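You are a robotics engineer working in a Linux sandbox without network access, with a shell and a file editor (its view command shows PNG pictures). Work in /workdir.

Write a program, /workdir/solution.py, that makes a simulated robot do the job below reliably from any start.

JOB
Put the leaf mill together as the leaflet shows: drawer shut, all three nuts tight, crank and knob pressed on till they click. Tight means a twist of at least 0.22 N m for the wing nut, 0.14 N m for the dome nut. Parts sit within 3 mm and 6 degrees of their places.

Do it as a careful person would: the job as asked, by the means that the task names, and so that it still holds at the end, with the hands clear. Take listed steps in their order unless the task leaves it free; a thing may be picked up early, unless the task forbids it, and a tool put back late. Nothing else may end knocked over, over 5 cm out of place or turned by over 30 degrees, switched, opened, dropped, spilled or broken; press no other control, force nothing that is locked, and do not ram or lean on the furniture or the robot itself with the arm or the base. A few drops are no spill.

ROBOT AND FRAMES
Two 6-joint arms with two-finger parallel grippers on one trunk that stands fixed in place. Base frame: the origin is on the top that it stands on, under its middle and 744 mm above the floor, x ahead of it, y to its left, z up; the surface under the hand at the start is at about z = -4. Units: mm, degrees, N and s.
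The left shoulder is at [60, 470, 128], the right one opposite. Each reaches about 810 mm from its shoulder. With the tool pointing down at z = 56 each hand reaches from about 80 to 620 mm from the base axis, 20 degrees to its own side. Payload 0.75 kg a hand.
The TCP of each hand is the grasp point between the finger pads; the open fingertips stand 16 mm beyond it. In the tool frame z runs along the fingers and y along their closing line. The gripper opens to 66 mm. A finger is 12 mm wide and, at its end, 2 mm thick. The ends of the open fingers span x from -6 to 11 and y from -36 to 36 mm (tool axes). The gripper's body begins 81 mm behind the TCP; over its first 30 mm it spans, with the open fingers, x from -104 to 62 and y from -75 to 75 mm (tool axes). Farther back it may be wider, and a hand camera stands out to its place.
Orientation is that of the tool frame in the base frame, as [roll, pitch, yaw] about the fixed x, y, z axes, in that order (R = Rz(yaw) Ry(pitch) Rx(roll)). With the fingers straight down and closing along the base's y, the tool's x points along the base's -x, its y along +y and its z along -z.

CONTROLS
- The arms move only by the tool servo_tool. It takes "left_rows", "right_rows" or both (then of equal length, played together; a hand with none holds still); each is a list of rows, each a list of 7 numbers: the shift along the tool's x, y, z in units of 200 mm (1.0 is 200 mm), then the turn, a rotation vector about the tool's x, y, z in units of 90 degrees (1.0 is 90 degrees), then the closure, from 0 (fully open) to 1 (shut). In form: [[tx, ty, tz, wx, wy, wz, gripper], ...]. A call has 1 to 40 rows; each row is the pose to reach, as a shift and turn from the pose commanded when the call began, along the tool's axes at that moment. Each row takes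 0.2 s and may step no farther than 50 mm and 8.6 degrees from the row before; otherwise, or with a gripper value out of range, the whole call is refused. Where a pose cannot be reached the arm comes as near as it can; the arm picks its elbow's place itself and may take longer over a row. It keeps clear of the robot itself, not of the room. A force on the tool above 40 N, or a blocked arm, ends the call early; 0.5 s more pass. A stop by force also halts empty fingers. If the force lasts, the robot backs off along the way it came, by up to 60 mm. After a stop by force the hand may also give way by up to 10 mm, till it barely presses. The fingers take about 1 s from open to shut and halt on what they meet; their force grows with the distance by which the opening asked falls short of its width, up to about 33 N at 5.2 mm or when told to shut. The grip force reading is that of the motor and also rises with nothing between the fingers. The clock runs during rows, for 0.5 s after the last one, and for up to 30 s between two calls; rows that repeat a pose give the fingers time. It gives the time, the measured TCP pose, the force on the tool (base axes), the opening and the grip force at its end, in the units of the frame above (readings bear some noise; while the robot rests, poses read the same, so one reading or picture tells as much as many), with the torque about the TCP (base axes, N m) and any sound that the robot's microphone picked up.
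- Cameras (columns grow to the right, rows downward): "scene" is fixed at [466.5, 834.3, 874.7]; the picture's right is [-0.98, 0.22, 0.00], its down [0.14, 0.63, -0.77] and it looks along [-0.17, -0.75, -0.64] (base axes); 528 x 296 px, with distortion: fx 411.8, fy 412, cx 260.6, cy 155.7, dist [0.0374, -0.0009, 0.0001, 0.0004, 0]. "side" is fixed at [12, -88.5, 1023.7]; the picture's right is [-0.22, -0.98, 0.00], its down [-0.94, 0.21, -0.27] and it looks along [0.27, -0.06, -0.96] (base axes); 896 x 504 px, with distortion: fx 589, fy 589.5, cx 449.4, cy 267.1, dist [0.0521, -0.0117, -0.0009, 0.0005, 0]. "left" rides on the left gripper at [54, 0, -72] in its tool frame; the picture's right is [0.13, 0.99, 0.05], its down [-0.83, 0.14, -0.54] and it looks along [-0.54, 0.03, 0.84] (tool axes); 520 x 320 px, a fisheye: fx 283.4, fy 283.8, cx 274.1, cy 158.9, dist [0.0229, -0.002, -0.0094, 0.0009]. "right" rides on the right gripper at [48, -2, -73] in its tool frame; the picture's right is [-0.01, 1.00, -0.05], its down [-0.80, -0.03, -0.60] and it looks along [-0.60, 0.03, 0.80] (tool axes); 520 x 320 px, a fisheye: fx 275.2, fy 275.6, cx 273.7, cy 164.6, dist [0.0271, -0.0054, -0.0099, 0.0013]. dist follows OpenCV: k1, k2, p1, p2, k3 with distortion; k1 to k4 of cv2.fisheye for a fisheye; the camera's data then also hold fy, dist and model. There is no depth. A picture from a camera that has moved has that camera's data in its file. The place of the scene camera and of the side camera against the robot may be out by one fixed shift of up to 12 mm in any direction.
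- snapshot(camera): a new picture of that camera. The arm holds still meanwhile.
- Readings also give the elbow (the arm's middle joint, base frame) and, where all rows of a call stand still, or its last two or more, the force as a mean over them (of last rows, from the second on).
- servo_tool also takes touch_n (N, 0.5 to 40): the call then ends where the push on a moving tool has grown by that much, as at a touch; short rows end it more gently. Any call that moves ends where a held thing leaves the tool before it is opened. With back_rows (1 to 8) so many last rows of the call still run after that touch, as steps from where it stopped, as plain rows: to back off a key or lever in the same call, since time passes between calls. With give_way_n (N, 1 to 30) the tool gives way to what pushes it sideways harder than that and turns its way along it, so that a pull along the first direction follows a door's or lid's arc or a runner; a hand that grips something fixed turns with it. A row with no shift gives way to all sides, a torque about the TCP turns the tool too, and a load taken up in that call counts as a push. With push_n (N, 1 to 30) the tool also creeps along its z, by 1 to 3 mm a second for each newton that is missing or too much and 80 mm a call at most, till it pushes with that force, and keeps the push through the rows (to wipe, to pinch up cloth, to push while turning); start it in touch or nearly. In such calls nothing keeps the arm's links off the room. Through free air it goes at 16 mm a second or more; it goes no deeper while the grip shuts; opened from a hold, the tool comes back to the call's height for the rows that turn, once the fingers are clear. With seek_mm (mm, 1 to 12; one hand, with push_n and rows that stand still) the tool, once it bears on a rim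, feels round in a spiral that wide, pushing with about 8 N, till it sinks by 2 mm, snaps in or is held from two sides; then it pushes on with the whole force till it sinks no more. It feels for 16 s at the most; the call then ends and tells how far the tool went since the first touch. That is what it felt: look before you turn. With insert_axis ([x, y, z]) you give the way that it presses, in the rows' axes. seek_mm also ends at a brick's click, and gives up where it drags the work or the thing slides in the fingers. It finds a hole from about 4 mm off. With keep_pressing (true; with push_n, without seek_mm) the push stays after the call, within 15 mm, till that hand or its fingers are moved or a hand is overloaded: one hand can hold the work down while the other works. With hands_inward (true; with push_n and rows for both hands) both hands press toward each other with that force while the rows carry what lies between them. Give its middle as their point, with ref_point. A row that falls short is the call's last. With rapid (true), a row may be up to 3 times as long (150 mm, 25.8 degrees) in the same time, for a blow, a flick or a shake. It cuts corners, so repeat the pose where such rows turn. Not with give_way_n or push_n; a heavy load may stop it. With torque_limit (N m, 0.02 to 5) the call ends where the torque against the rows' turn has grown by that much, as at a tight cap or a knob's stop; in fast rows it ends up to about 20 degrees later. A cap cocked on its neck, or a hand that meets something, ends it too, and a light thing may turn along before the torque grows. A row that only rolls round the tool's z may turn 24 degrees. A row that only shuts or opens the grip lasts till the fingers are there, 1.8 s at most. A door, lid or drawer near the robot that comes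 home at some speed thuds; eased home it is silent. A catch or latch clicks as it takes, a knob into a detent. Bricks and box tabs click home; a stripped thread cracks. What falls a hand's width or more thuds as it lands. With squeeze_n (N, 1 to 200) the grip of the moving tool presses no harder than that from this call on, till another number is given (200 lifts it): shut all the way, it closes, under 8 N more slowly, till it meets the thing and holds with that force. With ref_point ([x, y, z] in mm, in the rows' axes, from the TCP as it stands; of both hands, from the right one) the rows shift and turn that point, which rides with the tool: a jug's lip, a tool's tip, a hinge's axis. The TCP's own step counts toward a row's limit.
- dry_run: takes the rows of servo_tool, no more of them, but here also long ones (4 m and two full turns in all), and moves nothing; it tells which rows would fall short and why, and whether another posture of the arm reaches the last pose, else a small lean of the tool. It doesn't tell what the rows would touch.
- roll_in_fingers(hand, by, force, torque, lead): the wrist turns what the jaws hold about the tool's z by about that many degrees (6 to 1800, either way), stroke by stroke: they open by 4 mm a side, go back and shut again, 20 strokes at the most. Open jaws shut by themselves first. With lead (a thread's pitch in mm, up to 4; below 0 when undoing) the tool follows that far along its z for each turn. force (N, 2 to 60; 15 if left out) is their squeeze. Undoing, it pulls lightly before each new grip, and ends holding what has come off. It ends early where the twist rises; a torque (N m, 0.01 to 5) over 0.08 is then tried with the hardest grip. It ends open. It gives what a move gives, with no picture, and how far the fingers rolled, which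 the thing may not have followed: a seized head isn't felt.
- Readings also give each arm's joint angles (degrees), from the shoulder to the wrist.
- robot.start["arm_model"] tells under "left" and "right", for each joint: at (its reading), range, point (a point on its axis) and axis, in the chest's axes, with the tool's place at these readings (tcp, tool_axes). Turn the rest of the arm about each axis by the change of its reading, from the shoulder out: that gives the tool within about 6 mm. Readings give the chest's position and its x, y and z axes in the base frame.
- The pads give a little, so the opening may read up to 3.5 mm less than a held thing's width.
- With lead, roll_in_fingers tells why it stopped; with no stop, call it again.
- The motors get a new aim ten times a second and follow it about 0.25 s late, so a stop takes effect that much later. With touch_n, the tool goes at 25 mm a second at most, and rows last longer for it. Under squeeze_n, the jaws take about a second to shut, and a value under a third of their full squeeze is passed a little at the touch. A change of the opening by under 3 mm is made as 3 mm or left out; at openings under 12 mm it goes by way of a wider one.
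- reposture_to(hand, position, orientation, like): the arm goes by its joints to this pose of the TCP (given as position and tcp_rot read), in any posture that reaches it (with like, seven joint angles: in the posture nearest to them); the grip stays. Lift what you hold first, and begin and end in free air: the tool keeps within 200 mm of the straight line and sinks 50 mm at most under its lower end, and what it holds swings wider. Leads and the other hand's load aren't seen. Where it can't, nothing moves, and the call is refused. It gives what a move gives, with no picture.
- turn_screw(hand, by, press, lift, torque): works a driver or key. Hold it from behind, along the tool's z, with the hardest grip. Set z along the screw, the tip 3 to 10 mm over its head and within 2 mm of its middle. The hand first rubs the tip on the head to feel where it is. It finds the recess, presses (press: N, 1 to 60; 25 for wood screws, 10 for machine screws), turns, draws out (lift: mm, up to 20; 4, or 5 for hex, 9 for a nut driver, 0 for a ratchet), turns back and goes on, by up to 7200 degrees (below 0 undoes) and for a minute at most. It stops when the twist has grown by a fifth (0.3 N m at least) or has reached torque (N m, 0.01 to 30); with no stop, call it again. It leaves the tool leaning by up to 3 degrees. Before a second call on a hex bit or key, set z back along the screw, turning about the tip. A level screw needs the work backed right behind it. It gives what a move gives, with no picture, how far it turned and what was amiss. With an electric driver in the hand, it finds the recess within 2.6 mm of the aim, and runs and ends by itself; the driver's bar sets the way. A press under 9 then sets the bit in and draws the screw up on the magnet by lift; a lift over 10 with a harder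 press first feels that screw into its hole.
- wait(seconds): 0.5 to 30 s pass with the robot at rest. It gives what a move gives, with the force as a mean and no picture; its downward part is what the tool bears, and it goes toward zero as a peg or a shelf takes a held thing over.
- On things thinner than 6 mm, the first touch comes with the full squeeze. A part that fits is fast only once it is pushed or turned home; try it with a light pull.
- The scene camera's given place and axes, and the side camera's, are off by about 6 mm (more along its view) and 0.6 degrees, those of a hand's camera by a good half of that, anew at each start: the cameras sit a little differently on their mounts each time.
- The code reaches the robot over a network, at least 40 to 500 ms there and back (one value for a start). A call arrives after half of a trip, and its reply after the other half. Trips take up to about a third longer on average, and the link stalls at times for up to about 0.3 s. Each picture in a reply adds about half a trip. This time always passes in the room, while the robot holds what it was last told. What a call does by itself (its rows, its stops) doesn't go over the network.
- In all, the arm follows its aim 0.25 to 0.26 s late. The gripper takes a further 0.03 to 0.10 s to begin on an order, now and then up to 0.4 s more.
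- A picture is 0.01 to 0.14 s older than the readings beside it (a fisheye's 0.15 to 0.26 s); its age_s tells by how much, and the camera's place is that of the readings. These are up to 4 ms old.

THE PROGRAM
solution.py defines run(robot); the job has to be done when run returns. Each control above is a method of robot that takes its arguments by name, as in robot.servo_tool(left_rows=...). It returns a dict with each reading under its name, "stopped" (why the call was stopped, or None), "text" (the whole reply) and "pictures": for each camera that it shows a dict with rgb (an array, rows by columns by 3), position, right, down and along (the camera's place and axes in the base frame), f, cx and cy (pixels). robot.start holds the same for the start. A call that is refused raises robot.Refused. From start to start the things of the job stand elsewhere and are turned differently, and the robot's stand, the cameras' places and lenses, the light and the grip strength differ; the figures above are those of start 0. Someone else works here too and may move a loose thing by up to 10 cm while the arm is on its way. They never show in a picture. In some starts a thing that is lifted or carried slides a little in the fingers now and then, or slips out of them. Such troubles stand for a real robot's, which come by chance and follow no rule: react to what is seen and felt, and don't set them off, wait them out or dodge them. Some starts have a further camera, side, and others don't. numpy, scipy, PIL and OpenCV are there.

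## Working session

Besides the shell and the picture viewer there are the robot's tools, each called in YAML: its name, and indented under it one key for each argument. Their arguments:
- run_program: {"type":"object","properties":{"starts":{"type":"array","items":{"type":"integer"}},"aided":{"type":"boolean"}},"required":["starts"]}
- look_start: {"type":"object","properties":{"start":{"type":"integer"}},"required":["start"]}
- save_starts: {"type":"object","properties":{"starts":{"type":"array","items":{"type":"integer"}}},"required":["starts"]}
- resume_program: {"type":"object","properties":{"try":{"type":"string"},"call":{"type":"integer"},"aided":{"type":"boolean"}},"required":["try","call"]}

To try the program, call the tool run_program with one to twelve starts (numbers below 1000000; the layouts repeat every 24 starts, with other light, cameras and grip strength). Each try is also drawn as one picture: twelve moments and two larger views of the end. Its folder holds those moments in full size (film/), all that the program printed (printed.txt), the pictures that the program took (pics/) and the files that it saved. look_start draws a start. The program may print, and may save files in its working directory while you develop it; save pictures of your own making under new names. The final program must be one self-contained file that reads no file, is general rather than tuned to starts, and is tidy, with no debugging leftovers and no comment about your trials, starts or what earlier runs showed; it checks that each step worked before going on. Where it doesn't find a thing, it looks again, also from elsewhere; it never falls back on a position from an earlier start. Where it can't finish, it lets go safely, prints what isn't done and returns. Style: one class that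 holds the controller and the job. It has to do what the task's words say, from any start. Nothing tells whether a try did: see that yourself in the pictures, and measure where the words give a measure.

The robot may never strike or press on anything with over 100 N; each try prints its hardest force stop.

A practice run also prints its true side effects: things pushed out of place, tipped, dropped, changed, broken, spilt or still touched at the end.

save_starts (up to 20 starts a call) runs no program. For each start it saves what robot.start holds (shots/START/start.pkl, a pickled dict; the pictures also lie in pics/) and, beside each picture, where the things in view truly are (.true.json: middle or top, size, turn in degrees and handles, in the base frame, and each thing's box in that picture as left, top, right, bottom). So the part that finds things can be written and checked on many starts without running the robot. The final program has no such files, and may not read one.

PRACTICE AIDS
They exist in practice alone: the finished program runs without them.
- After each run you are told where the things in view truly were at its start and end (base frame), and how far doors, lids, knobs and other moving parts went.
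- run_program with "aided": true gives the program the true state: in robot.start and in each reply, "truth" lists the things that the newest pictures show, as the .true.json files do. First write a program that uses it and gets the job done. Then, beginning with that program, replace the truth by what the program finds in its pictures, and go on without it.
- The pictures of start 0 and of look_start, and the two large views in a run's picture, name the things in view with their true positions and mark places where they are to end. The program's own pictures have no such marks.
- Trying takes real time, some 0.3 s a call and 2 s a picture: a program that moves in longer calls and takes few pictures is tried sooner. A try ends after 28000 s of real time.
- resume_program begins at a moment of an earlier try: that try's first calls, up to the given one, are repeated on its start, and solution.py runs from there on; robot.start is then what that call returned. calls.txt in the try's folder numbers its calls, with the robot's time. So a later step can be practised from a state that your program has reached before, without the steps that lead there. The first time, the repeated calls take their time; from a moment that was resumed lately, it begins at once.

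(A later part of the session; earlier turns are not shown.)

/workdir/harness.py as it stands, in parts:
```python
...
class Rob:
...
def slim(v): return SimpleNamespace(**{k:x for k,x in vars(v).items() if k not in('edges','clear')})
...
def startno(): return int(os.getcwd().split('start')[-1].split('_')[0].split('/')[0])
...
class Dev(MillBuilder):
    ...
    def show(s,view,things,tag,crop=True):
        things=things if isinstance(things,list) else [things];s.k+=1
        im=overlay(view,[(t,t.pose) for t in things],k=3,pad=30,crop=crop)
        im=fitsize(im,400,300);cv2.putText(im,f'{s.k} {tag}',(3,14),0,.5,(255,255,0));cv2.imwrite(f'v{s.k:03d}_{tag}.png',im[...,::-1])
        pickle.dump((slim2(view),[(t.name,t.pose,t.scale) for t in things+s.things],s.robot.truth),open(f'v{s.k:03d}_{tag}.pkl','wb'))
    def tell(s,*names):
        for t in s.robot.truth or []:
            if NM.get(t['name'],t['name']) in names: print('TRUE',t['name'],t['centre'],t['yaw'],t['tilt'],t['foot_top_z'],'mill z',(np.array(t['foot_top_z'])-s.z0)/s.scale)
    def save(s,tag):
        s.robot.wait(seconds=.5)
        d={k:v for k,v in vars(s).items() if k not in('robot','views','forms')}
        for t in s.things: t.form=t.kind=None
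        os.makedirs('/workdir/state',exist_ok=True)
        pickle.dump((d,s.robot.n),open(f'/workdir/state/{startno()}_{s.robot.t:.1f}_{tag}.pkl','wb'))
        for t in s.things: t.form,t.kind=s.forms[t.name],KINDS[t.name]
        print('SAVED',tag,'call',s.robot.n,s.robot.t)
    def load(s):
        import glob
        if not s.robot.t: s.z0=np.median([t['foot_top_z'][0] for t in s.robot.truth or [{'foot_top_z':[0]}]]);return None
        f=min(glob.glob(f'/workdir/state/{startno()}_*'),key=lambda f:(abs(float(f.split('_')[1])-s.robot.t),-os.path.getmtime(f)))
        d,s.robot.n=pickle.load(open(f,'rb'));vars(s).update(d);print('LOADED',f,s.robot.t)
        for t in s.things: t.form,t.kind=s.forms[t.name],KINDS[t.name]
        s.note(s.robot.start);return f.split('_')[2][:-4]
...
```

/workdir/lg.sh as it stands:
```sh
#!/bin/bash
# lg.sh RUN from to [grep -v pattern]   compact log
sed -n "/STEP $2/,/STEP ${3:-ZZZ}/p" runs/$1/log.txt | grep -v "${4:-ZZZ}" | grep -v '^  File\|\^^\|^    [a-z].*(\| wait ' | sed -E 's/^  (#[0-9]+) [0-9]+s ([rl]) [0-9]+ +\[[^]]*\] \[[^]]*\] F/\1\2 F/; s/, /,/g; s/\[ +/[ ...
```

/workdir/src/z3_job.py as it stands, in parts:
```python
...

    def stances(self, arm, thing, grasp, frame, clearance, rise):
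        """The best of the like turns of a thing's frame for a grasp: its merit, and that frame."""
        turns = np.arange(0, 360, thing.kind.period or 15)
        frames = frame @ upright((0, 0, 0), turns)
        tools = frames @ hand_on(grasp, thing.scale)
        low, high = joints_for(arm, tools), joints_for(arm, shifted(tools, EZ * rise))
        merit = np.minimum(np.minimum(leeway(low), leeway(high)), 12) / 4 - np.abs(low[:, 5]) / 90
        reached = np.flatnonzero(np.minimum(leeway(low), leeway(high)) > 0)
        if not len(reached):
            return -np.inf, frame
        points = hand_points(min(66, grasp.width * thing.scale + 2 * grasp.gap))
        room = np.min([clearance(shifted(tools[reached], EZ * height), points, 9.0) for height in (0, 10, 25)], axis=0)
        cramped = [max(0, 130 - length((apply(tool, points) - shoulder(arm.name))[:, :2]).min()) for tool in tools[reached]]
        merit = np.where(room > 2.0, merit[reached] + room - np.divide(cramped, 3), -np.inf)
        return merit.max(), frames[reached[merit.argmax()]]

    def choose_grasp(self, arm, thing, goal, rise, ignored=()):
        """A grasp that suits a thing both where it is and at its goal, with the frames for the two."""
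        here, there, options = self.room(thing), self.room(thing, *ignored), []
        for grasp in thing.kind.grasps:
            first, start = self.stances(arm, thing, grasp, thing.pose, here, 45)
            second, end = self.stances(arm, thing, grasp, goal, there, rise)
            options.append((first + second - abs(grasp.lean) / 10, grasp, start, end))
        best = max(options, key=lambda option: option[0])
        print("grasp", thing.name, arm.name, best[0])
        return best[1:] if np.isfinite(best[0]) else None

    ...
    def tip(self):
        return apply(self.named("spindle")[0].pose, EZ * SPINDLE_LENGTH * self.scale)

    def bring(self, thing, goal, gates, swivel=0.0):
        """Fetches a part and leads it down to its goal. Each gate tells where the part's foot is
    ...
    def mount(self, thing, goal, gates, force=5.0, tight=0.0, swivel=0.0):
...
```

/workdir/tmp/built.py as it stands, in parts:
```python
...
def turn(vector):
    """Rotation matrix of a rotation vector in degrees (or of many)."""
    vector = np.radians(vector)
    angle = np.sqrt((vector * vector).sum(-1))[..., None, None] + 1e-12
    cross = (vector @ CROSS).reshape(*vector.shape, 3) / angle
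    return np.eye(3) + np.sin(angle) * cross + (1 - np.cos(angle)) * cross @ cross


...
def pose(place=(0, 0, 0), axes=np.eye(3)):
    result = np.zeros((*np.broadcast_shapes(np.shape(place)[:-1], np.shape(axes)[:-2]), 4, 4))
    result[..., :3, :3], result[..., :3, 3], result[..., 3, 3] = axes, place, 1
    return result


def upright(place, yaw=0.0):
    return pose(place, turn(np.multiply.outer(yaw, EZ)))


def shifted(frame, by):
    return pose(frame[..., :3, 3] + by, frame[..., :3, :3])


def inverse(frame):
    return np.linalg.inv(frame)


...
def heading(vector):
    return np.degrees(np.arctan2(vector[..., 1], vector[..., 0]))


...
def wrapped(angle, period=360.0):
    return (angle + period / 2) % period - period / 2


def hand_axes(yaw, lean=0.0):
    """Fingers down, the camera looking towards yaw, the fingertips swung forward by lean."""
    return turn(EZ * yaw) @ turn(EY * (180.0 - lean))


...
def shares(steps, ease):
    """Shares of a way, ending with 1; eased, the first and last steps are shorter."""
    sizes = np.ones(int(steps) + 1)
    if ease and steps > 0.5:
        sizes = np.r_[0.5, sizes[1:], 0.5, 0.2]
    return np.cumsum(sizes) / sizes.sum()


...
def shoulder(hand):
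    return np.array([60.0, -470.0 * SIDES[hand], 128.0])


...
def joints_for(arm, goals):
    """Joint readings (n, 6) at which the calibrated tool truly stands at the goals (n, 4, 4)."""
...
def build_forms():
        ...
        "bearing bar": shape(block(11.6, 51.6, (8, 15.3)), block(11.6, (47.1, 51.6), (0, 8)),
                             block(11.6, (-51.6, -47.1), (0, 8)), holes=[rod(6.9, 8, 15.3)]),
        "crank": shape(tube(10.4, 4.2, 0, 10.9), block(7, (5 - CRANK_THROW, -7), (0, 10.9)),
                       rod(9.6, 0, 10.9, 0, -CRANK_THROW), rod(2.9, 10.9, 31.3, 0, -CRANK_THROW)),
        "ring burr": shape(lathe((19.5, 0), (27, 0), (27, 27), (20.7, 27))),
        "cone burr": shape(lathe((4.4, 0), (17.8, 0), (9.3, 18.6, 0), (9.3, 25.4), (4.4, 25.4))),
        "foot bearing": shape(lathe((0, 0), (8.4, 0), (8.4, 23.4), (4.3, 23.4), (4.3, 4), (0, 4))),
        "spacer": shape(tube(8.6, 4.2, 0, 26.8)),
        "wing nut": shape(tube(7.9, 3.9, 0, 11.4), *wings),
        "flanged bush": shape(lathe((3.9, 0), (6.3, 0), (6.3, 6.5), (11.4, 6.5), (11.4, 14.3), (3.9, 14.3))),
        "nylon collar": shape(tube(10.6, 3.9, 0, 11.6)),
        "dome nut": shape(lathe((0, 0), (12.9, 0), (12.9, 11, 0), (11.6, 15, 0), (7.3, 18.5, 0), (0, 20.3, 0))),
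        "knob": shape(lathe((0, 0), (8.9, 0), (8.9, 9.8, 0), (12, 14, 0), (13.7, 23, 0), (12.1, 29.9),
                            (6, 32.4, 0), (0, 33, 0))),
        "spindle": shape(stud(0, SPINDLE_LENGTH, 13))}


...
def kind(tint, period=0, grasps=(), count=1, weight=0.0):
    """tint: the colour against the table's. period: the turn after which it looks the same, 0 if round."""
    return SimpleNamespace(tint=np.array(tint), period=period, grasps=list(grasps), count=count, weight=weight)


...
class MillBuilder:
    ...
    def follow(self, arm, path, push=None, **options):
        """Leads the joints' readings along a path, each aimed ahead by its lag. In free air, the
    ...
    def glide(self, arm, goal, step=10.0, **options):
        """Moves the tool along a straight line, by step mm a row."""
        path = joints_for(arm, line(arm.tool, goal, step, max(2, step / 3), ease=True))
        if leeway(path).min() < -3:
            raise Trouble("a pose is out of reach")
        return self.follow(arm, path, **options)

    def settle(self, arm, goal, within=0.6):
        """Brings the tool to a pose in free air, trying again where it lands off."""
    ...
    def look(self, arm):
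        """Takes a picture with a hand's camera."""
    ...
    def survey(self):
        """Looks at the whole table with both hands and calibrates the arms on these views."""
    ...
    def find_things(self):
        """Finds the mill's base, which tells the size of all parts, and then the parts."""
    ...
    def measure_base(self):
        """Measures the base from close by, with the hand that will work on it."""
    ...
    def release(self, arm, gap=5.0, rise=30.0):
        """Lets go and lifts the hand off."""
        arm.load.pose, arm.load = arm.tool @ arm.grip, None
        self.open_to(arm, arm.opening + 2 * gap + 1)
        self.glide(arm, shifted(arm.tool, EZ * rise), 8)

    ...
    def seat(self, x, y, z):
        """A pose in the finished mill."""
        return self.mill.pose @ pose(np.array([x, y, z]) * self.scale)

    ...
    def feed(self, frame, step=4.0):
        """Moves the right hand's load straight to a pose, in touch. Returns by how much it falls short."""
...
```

```bash
cd /workdir && W=330 ./lg.sh 024_start6 "nut" ZZZ 'miss' | sed -E "s/\{'touch_n': 12\} \[[^]]*\] \[[^]]*\]//"
```

```text
STEP nut
#467r F [2.0,2.0,-0.2] o 0.0 23.1 
#468r F [2.4,1.6,-0.2] o 0.0 23.3 
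#469r F [0.3,-0.8,2.7] o 0.0 23.1 
 #470 934s r 20  F [1.2,0.6,2.2] o 0.0 23.3 ["stopped in row 8 (right hand): the force on the tool changed by as much as was asked; the commanded pose now lies on the row's line,as far along as the tool got"]
TRUE [340.0,-158.0,120.0] -152.0 0 [115.74 135.86]
finger [-4.66 -14.01 11.89] -108.4146843174566
#472r F [3.7,2.8,-0.4] o 0.0 23.1 
#473r F [-0.2,-0.2,-2.1] o 0.0 23.5 
#474r F [-1.3,-2.8,-0.7] o 20.9 0.1 
#475r F [-2.2,-2.2,-1.2] o 20.9 0.1 
TRUE [340.0,-158.0,120.0] -152.0 0 [115.74 135.86]
wings -160.41381018013234
SAVED nutspun call 477 942.6
#478r F [2.9,2.9,0.3] o 20.9 0.0 
#479r F [1.9,2.1,-0.1] o 20.9 0.1 
#480r F [3.0,2.8,0.9] o 20.9 0.0 
#481r F [-0.6,0.4,1.7] o 20.9 0.0 
#482r F [-2.3,-2.1,-0.6] o 20.9 0.1 
h 15 14.9 -0.01
TRUE [340.0,-158.0,120.0] -152.0 0 [115.74 135.86]
#484r F [0.6,0.5,1.0] o 20.9 0.0 
h 25 24.8 0.02
TRUE [340.0,-158.0,120.0] -152.0 0 [115.74 135.86]
#486r F [1.1,1.2,-1.1] o 20.9 0.1 
h 30 29.8 -0.02
TRUE [340.0,-158.0,120.0] -152.0 0 [115.74 135.86]
#488r F [-0.3,-1.6,-0.7] o 20.9 0.1 
h 34 33.8 0.02
TRUE [340.0,-158.0,120.0] -152.0 0 [115.74 135.86]
#490r F [-2.3,-2.1,-0.6] Tz 0.07 o 21.3 0.8 
h 38 37.4 0.07
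TRUE [340.0,-158.0,120.0] -155.0 0 [115.74 135.86]
#492r F [-1.6,-0.8,1.0] o 21.3 0.9 
h 42 41.2 0.01
TRUE [340.0,-158.0,120.0] -158.0 0 [115.74 135.86]
#494r F [-1.9,-1.1,0.8] o 21.3 0.6 
h 46 45.5 0.03
TRUE [340.0,-158.0,120.0] -163.0 0 [115.74 135.86]
#496r F [-3.4,-4.2,1.2] Tz 0.07 o 21.3 0.5 
h 50 49.2 0.07
TRUE [340.0,-158.0,120.0] -166.0 0 [115.74 135.86]
#498r F [0.9,-0.1,5.6] o 21.3 0.5 
h 54 53.5 0.04
TRUE [340.0,-158.0,120.0] -171.0 0 [115.74 135.86]
#500r F [-0.5,-1.2,1.6] o 21.3 1.5 
h 58 57.5 0.03
TRUE [340.0,-158.0,120.0] -175.0 0 [115.74 135.86]
#502r F [-1.1,0.0,7.5] o 21.3 1.0 
h 62 61.3 0.01
TRUE [340.0,-158.0,120.0] -179.0 0 [115.74 135.86]
#504r F [-1.4,-1.5,6.0] o 21.3 0.6 
h 66 65.3 0.01
TRUE [340.0,-158.0,120.0] 177.0 0 [115.74 135.86]
#506r F [-1.6,-0.8,5.7] Tz 0.06 o 21.3 0.3 
h 70 69.1 0.06
TRUE [340.0,-158.0,120.0] 173.0 0 [115.74 135.86]
#508r F [-3.6,-3.0,1.4] o 21.3 1.0 
h 74 73.1 0.02
TRUE [340.0,-158.0,120.0] 170.0 0 [115.74 135.86]
#510r F [-1.6,-1.7,5.5] o 21.3 0.8 
h 78 77.1 0.03
TRUE [340.0,-158.0,120.0] 166.0 0 [115.74 135.86]
#512r F [-0.2,0.4,1.4] o 21.3 0.5 
h 82 81.7 -0.01
TRUE [340.0,-158.0,120.0] 159.0 0 [115.74 135.86]
#514r F [-2.1,-1.0,-0.6] o 21.3 1.4 
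h 86 85.3 0.03
TRUE [340.0,-158.0,120.0] 157.0 0 [115.74 135.86]
#516r F [-1.8,-0.3,0.1] Tz 0.06 o 21.3 0.4 
h 90 89.3 0.06
TRUE [340.0,-158.0,120.0] 153.0 0 [115.74 135.86]
#518r F [-1.4,-1.9,0.1] Tz 0.05 o 21.3 0.1 
h 94 93.4 0.05
TRUE [340.0,-158.0,120.0] 149.0 0 [115.74 135.86]
#520r F [-1.3,-0.8,-0.7] o 21.3 0.7 
h 98 97.6 0.02
TRUE [340.0,-158.0,120.0] 145.0 0 [115.74 135.86]
#522r F [0.0,0.9,0.3] Tz 0.05 o 21.3 0.4 
h 102 101.2 0.05
TRUE [340.0,-158.0,120.0] 141.0 0 [115.74 135.86]
#524r F [0.7,0.5,1.4] o 21.3 0.9 
h 106 105.3 0.04
TRUE [340.0,-158.0,120.0] 137.0 0 [114.73 135.86]
#526r F [-2.8,-3.2,0.4] o 21.3 0.8 
h 110 109.6 0.02
TRUE [340.0,-158.0,120.0] 133.0 0 [114.73 135.86]
#528r F [3.4,3.4,0.4] Tz 0.06 o 21.3 0.4 
h 114 113.6 0.06
TRUE [340.0,-158.0,120.0] 129.0 0 [114.73 135.86]
#530r F [-2.7,-2.1,-0.1] Tz 0.07 o 21.3 0.8 
h 118 117.6 0.07
TRUE [340.0,-158.0,120.0] 126.0 0 [114.73 135.86]
#532r F [3.1,2.9,0.6] o 20.9 0.0 
TRUE [340.0,-158.0,120.0] 126.0 0 [114.73 135.86]
#534r F [0.1,-0.3,-1.6] o 20.9 0.0 
SAVED nuttight call 535 1021.3
```

```bash
cd /workdir
cat > solution.py <<'E'
import sys; sys.path.insert(0,'/workdir')
from harness import *
def run(robot):
    sys.stdout=open('log.txt','w',buffering=1)
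    m=Dev(Rob(robot));tag=m.load();a=m.right;N=m.named
    S=lambda z,y=0:m.seat(0,y,z);P=lambda z,y=0:m.seat(0,y,z)[:3,3]
    Z=[0]
    def T():
        v=m.look(a)
        for t in m.robot.truth:
            if t['name']=='wing nut' and t['centre'][2]>50: Z[0]=(t['foot_top_z'][0]-m.z0)/m.scale;print('TRUE',t['centre'],t['yaw'],t['tilt'],(np.array(t['foot_top_z'])-m.z0)/m.scale)
        return v
    try:
        print('STEP nut')
        nut=N('wing nut')[1];y=-STUD_SPAN;s=m.scale
        h0=heading(-inverse(a.grip)[:3,0])
        F=lambda z,h:S(z,y)@upright((0,0,0),h-h0)
        for z in (120,115.5): m.feed(F(z,150))
        m.release(a,2,20);T()
        home=heading(P(0,y)-shoulder('right'));w=home+wrapped(heading(nut.pose[:3,1])-home-50,180)+50;z=115.9
        def span(h,z):
            ax=turn(m.mill.pose[:3,0]*8)@hand_axes(h);return pose(P(z,y)-ax@PAD,ax)
        def arc(h0,h1,z,step,**o):
            return m.follow(a,joints_for(a,[span(h0+(h1-h0)*f,z) for f in shares(abs(h1-h0)/step,True)]),**o)
        m.glide(a,span(w,z+26))
        for k in range(20):
            m.settle(a,span(w,z+8),1.5)
            r=arc(w,home-110,z+8,8 if Z[0]>109.5 else 3,push=0*EZ,torque_limit=.15);T();z=max(107.6,z-.65)
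            if r['stopped']: break
            w=home+105
            arc(home-110,home-90,z+8,8,push=0*EZ);m.glide(a,span(home-90,z+26));arc(home-90,w,z+26,8)
        m.save('nutseat');h=heading(-a.tool[:3,0])
        for d in range(0,60,2):
            m.glide(a,span(h-d,z+8),6,push=0*EZ);print('h',d,wrapped(h-heading(-a.tool[:3,0])).round(1),a.torque[2]);T()
            if abs(a.torque[2])>1.2: break
    except Exception: traceback.print_exc(file=sys.stdout)
E
```

```text
(no output)
```

resume_program:
  try: "023_start6"
  call: 444
  aided: true

```text
start 6: the program ran to its end; ended at 1272 s after 180 calls; force stops 0; side effects: mill nut1 is still touched; picture: runs/025_start6/film.png
truly, at the start (base frame, mm): powder drawer middle [218.0, 38.0, 17.0], turned -134.0 degrees; foot bearing middle [271.0, -301.0, 7.0], turned -112.0 degrees; spindle middle [571.0, -329.0, 71.0], turned 43.0 degrees; cone burr middle [191.0, -238.0, 7.0], turned -101.0 degrees; ring burr middle [201.0, -398.0, 8.0], turned -66.0 degrees; spacer middle [292.0, 237.0, 8.0], turned -78.0 degrees; spacer middle [336.0, 258.0, 8.0], turned -96.0 degrees; clamp plate middle [453.0, -82.0, 12.0], turned -79.0 degrees; copper hopper middle [444.0, 153.0, 23.0], turned -71.0 degrees; bearing bar middle [387.0, -287.0, 3.0], turned -85.0 degrees; flanged bush middle [233.0, -146.0, 2.0], turned -63.0 degrees; nylon collar middle [267.0, -244.0, 1.0], turned -65.0 degrees; wing nut middle [180.0, 144.0, 5.0], turned -58.0 degrees; wing nut middle [330.0, 143.0, 5.0], turned -97.0 degrees; crank middle [476.0, -271.0, 10.0], turned -103.0 degrees; dome nut middle [283.0, -414.0, 5.0], turned -98.0 degrees
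truly, at the end (base frame, mm): powder drawer middle [319.0, -84.0, 29.0], turned -89.0 degrees; spindle middle [341.0, -83.0, 129.0], turned -49.0 degrees; cone burr middle [340.0, -85.0, 89.0], turned -85.0 degrees; ring burr middle [339.0, -85.0, 81.0], turned 119.0 degrees; clamp plate middle [339.0, -86.0, 98.0], turned -89.0 degrees; copper hopper middle [444.0, 153.0, 23.0], turned -71.0 degrees; bearing bar middle [387.0, -287.0, 3.0], turned -85.0 degrees; flanged bush middle [233.0, -146.0, 2.0], turned -63.0 degrees; nylon collar middle [267.0, -244.0, 1.0], turned -65.0 degrees; wing nut middle [180.0, 144.0, 5.0], turned -58.0 degrees; wing nut middle [340.0, -158.0, 112.0], turned 5.0 degrees; crank middle [476.0, -271.0, 10.0], turned -103.0 degrees; dome nut middle [283.0, -414.0, 5.0], turned -98.0 degrees; crank knob middle [337.0, -363.0, 12.0], turned -120.0 degrees; plate rest middle [451.0, -55.0, 1.0], turned -78.0 degrees; plunger middle [344.0, 407.0, 22.0], turned -109.0 degrees
```

```bash
cd /workdir && R=$(ls runs | tail -1); grep -E "TRUE|^h |stopp|SAVED|Error|Trouble|sound|heard" runs/$R/log.txt | sed -E 's/TRUE \[[^]]*\]/T/' | cut -c1-360 | awk '{ if ($0 ~ /^T /) printf " %s", $0; else printf "\n%s", $0 }'
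```

```text
 T -29.0 0 [115.74 136.87] T 160.0 0 [115.74 135.86] T -19.0 0 [114.73 135.86] T 164.0 0 [113.72 134.86] T -17.0 0 [113.72 133.85] T 160.0 0 [112.72 133.85] T -19.0 0 [112.72 132.84] T 161.0 0 [111.71 132.84] T -20.0 0 [110.7  131.84] T 158.0 0 [110.7  130.83] T -17.0 0 [109.7  130.83] T 160.0 0 [108.69 129.82] T -20.0 0 [108.69 128.82] T 161.0 0 [107.68 128.82]
  #562 1204s r 20 {'torque_limit': 0.15} [344.2, -162.7, 122.3] [173.5, -1.1, -178.1] F [1.0, -1.9, 0.0] Tz 0.05 o 21.3 2.2 ['stopped in row 13 (right hand): the torque grew by the amount asked; the commanded pose is now the measured one'] T 46.0 0 [107.68 127.81]
SAVED nutseat call 564 1205.2
h 0 0.1 0.06 T 46.0 0 [107.68 127.81]
h 2 2.1 0.03 T 46.0 0 [107.68 127.81]
h 4 3.9 0.04 T 46.0 0 [107.68 127.81]
h 6 5.5 0.02 T 46.0 0 [107.68 127.81]
h 8 6.3 0.2 T 46.0 0 [107.68 127.81]
h 10 8.3 0.29 T 44.0 0 [107.68 127.81]
h 12 9.8 0.27 T 42.0 0 [107.68 127.81]
h 14 11.7 0.37 T 41.0 0 [107.68 127.81]
h 16 13.4 0.39 T 39.0 0 [107.68 127.81]
h 18 15.1 0.37 T 37.0 0 [107.68 127.81]
h 20 17.0 0.45 T 36.0 0 [107.68 127.81]
h 22 18.7 0.46 T 34.0 0 [107.68 127.81]
h 24 20.6 0.51 T 32.0 0 [107.68 127.81]
h 26 22.2 0.52 T 31.0 0 [107.68 127.81]
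h 28 23.8 0.57 T 29.0 0 [107.68 127.81]
h 30 25.7 0.57 T 27.0 0 [107.68 127.81]
h 32 27.5 0.62 T 26.0 0 [107.68 127.81]
h 34 29.9 0.57 T 24.0 0 [107.68 127.81]
h 36 31.3 0.67 T 23.0 0 [107.68 127.81]
h 38 32.9 0.71 T 22.0 0 [107.68 127.81]
h 40 34.9 0.72 T 20.0 0 [107.68 127.81]
h 42 36.7 0.72 T 18.0 0 [107.68 127.81]
h 44 38.4 0.72 T 17.0 0 [107.68 127.81]
h 46 40.2 0.79 T 15.0 0 [107.68 127.81]
h 48 42.0 0.78 T 13.0 0 [107.68 127.81]
h 50 44.1 0.77 T 11.0 0 [107.68 127.81]
h 52 45.7 0.85 T 10.0 0 [107.68 127.81]
h 54 47.5 0.88 T 8.0 0 [107.68 127.81]
h 56 49.1 0.85 T 7.0 0 [107.68 127.81]
h 58 50.9 0.89 T 5.0 0 [107.68 127.81]
```

```bash
cd /workdir
python3 - <<'E'
p='src/z3_job.py';s=open(p).read()
s=s.replace('''    def stances(self, arm, thing, grasp, frame, clearance, rise):''','''    def stances(self, arm, thing, grasp, frame, period, clearance, rise):''')
s=s.replace("turns = np.arange(0, 360, thing.kind.period or 15)","turns = np.arange(0, 360, period or 15)")
s=s.replace("grasp, thing.pose, here, 45)","grasp, thing.pose, thing.kind.period, here, 45)")
s=s.replace("grasp, goal, there, rise)","grasp, goal, thing.kind.period * (thing.name != \"wing nut\"), there, rise)")
s+='''
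    def fit_wing_nut(self, nut, y):
        arm = self.right
        self.bring(nut, self.seat(0, y, 115.9), [(self.seat(0, y, STUD_TOP)[:3, 3], 0)])
        self.release(arm, 2, 20)
        home = heading(nut.pose[:3, 3] - shoulder(arm.name))
        first, height = wrapped(heading(nut.pose[:3, 1]) - home - 50, 180) + 50, 115.9

        def spanner(angle, lift=0.0):
            axes = turn(self.mill.pose[:3, 0] * -8 * np.sign(y)) @ hand_axes(home + angle)
            return pose(self.seat(0, y, height + 8 + lift)[:3, 3] - axes @ PAD, axes)

        def sweep(start, end, lift=0.0, **options):
            angles = start + (end - start) * shares(abs(end - start) / 8, ease=True)
            return self.follow(arm, joints_for(arm, [spanner(angle, lift) for angle in angles]), **options)

        self.glide(arm, spanner(first, 18))
        for _ in range(24):
            self.settle(arm, spanner(first), 1.5)
            middle = (first - 110) / 2
            if any(sweep(*span, push=0 * EZ, torque_limit=0.2)["stopped"] or arm.torque[2] > 0.2
                   for span in ((first, middle), (middle, -110))):
                break
            sweep(-110, -90, push=0 * EZ)
            first, height = 105, max(107.6, height - 0.62)
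            self.glide(arm, spanner(-90, 18))
            sweep(-90, first, 18)
        angle = wrapped(heading(-arm.tool[:3, 0]) - home)
        for angle in angle - np.arange(8, 45, 5):
            self.glide(arm, spanner(angle), push=0 * EZ)
            print("   twist", angle, arm.torque[2])
            if arm.torque[2] > 0.45:
                break
        sweep(angle, angle + 25, push=0 * EZ)
        self.glide(arm, shifted(arm.tool, EZ * 35))
        nut.pose = upright(self.seat(0, y, 107.6)[:3, 3], home + angle + 40 + 90)
        self.show(self.look(arm), [nut], "tight")
'''
open(p,'w').write(s)
E
cat > solution.py <<'E'
import sys; sys.path.insert(0,'/workdir')
from harness import *
def run(robot):
    sys.stdout=open('log.txt','w',buffering=1)
    m=Dev(Rob(robot));tag=m.load();a=m.right;N=m.named
    S=lambda z,y=0:m.seat(0,y,z);P=lambda z,y=0:m.seat(0,y,z)[:3,3]
    steps=[('found',lambda:(print('cal',m.survey(),m.table),m.find_things(),m.measure_base())),
      ('drawer',m.fit_drawer),
      ('foot bearing',lambda:m.mount(N('foot bearing')[0],S(58.7),[(P(SOCKET_TOP),0)],24,4.2)),
      ('spindle',lambda:m.mount(N('spindle')[0],S(62.4),[(P(82.1),20)],7)),
      ('cone burr',lambda:m.mount(N('cone burr')[0],S(82.1),[(m.tip(),30)])),
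      ('ring burr',lambda:m.mount(N('ring burr')[0],S(DECK),[(P(207),0),(P(79),0)],15,3)),
      ('spacer',lambda:m.mount(N('spacer')[0],S(DECK,STUD_SPAN),[(P(STUD_TOP,STUD_SPAN),25)])),
      ('spacer2',lambda:m.mount(N('spacer')[1],S(DECK,-STUD_SPAN),[(P(STUD_TOP,-STUD_SPAN),25)])),
      ('clamp plate',lambda:m.mount(N('clamp plate')[0],S(99.5),[(P(207),0),(P(STUD_TOP),20)],swivel=.7)),
      ('wing nut',lambda:m.fit_wing_nut(N('wing nut')[0],STUD_SPAN)),
      ('wing nut2',lambda:m.fit_wing_nut(N('wing nut')[1],-STUD_SPAN)),
      ('hopper',lambda:m.mount(N('hopper')[0],S(100.6),[(P(207),0),(P(107.6),5)])),
      ('bearing bar',lambda:m.mount(N('bearing bar')[0],S(148.6),[(m.tip()-8*EZ,10),(P(156.6),5)])),
      ('flanged bush',lambda:m.mount(N('flanged bush')[0],S(157.4),[(m.tip(),15),(P(163.9),0)],15,3)),
      ('nylon collar',lambda:m.mount(N('nylon collar')[0],S(171.7),[(m.tip(),12)])),
      ('crank',lambda:m.mount(N('crank')[0],S(183.3),[(m.tip(),12)],24,5)),
      ]
    try:
        for n,f in steps[[s[0] for s in steps].index(tag)+1 if tag else 0:]:
            print('STEP',n);f();m.tell(n.strip('2'),'spindle');m.save(n)
    except Exception: traceback.print_exc(file=sys.stdout)
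E
cp solution.py dev_steps.py
```

```text
(no output)
```

resume_program:
  try: "022_start6"
  call: 411
  aided: true

```text
start 6: the program ran to its end; ended at 898 s after 38 calls; force stops 0; side effects: the hand isn't clear of mill nut0; picture: runs/026_start6/film.png
truly, at the start (base frame, mm): powder drawer middle [218.0, 38.0, 17.0], turned -134.0 degrees; foot bearing middle [271.0, -301.0, 7.0], turned -112.0 degrees; spindle middle [571.0, -329.0, 71.0], turned 43.0 degrees; cone burr middle [191.0, -238.0, 7.0], turned -101.0 degrees; ring burr middle [201.0, -398.0, 8.0], turned -66.0 degrees; spacer middle [292.0, 237.0, 8.0], turned -78.0 degrees; spacer middle [336.0, 258.0, 8.0], turned -96.0 degrees; clamp plate middle [453.0, -82.0, 12.0], turned -79.0 degrees; copper hopper middle [444.0, 153.0, 23.0], turned -71.0 degrees; bearing bar middle [387.0, -287.0, 3.0], turned -85.0 degrees; flanged bush middle [233.0, -146.0, 2.0], turned -63.0 degrees; nylon collar middle [267.0, -244.0, 1.0], turned -65.0 degrees; wing nut middle [180.0, 144.0, 5.0], turned -58.0 degrees; wing nut middle [330.0, 143.0, 5.0], turned -97.0 degrees; crank middle [476.0, -271.0, 10.0], turned -103.0 degrees; dome nut middle [283.0, -414.0, 5.0], turned -98.0 degrees
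truly, at the end (base frame, mm): powder drawer middle [319.0, -84.0, 29.0], turned -89.0 degrees; spindle middle [341.0, -83.0, 129.0], turned -49.0 degrees; cone burr middle [340.0, -85.0, 89.0], turned -85.0 degrees; ring burr middle [339.0, -85.0, 81.0], turned 119.0 degrees; spacer middle [336.0, -12.0, 81.0], turned -107.0 degrees; spacer middle [340.0, -158.0, 81.0], turned -155.0 degrees; clamp plate middle [338.0, -86.0, 98.0], turned -88.0 degrees; copper hopper middle [444.0, 153.0, 23.0], turned -71.0 degrees; bearing bar middle [387.0, -287.0, 3.0], turned -85.0 degrees; flanged bush middle [233.0, -146.0, 2.0], turned -63.0 degrees; nylon collar middle [267.0, -244.0, 1.0], turned -65.0 degrees; wing nut middle [336.0, -12.0, 120.0], turned -119.0 degrees; wing nut middle [330.0, 143.0, 5.0], turned -97.0 degrees; crank middle [476.0, -271.0, 10.0], turned -103.0 degrees; dome nut middle [283.0, -414.0, 5.0], turned -98.0 degrees; crank knob middle [337.0, -363.0, 12.0], turned -120.0 degrees
```

```bash
cd /workdir && R=$(ls runs | tail -1); W=250 ./lg.sh $R "wing nut" ZZZ 'miss\|#.*[0-9] $\|^grasp' | sed -E "s/\{[^}]*\} \[[^]]*\] \[[^]]*\]//"
```

```text
STEP wing nut
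refit wing nut 0.62 [0.59 -0.42 0. ]
width wing nut 15.6 15.699618913020329
grip wing nut 0.48 [-0.71 -0.17 -0.05] [0.03 -0.22 -0.38]
refit wing nut 0.58 [-0.75 0.76 0. ]
width wing nut 15.6 15.699618913020329
grip wing nut 0.43 [0.06 -0.14 -0.03] [0.19 -0.16 0.31]
grip wing nut 0.44 [-0.17 0.02 -0.06] [0.05 -0.25 0.22]  off [-1.09 0.33 0.02] z 119.8  off [-0.46 0.56 0.77] z 116.7
Traceback (most recent call last):
lib.Trouble: a pose is out of reach
```

```bash
cd /workdir && cat t_find.py; du -sh data runs; df -h /workdir | tail -1; cat > solution.py <<'E'
import sys; sys.path.insert(0,'/workdir')
from harness import *
def run(robot):
    sys.stdout=open('log.txt','w',buffering=1)
    m=Dev(Rob(robot));T={}
    look=m.look
    def look2(a):
        v=look(a)
        for t in m.robot.truth: T[(t['name'],round(t['centre'][0]/9),round(t['centre'][1]/9))]=t
        return v
    m.look=look2
    print('cal',m.survey(),m.table)
    pickle.dump((m.arms,m.table,[slim(v) for v in m.views],list(T.values())),open(f'/workdir/data/survey{startno()}.pkl','wb'))
E
cp solution.py dev_survey.py
```

```text
from harness import *
import io,contextlib
F=build_forms()
for f in sys.argv[1:]:
    m=MillBuilder.__new__(MillBuilder);m.forms=F;m.scale=1;m.things=[]
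    m.arms,m.table,m.views,T=pickle.load(open(f,'rb'));[fat(v) for v in m.views]
    t0=time.process_time();o=io.StringIO()
    with contextlib.redirect_stdout(o): m.find_things()
    L=[l.split('[')[0].split()[-1] for l in o.getvalue().split('\n') if l.startswith('found')];bad=[]
    for t in T:
        n=NM.get(t['name'],t['name']);d=min(length(apply(x.pose,{'drawer':[28,0,0],'crank':[0,-39,0]}.get(n,[0,0,0]))[:2]-t['centre'][:2]) for x in m.named(n))
        if d>14:bad.append((n,d))
    print(f[-12:],'%.0fs %.3f'%(time.process_time()-t0,m.scale),' '.join(L),bad)
115M	data
1.2G	runs
/dev/vda        252G  2.8G   79G   4% /
```

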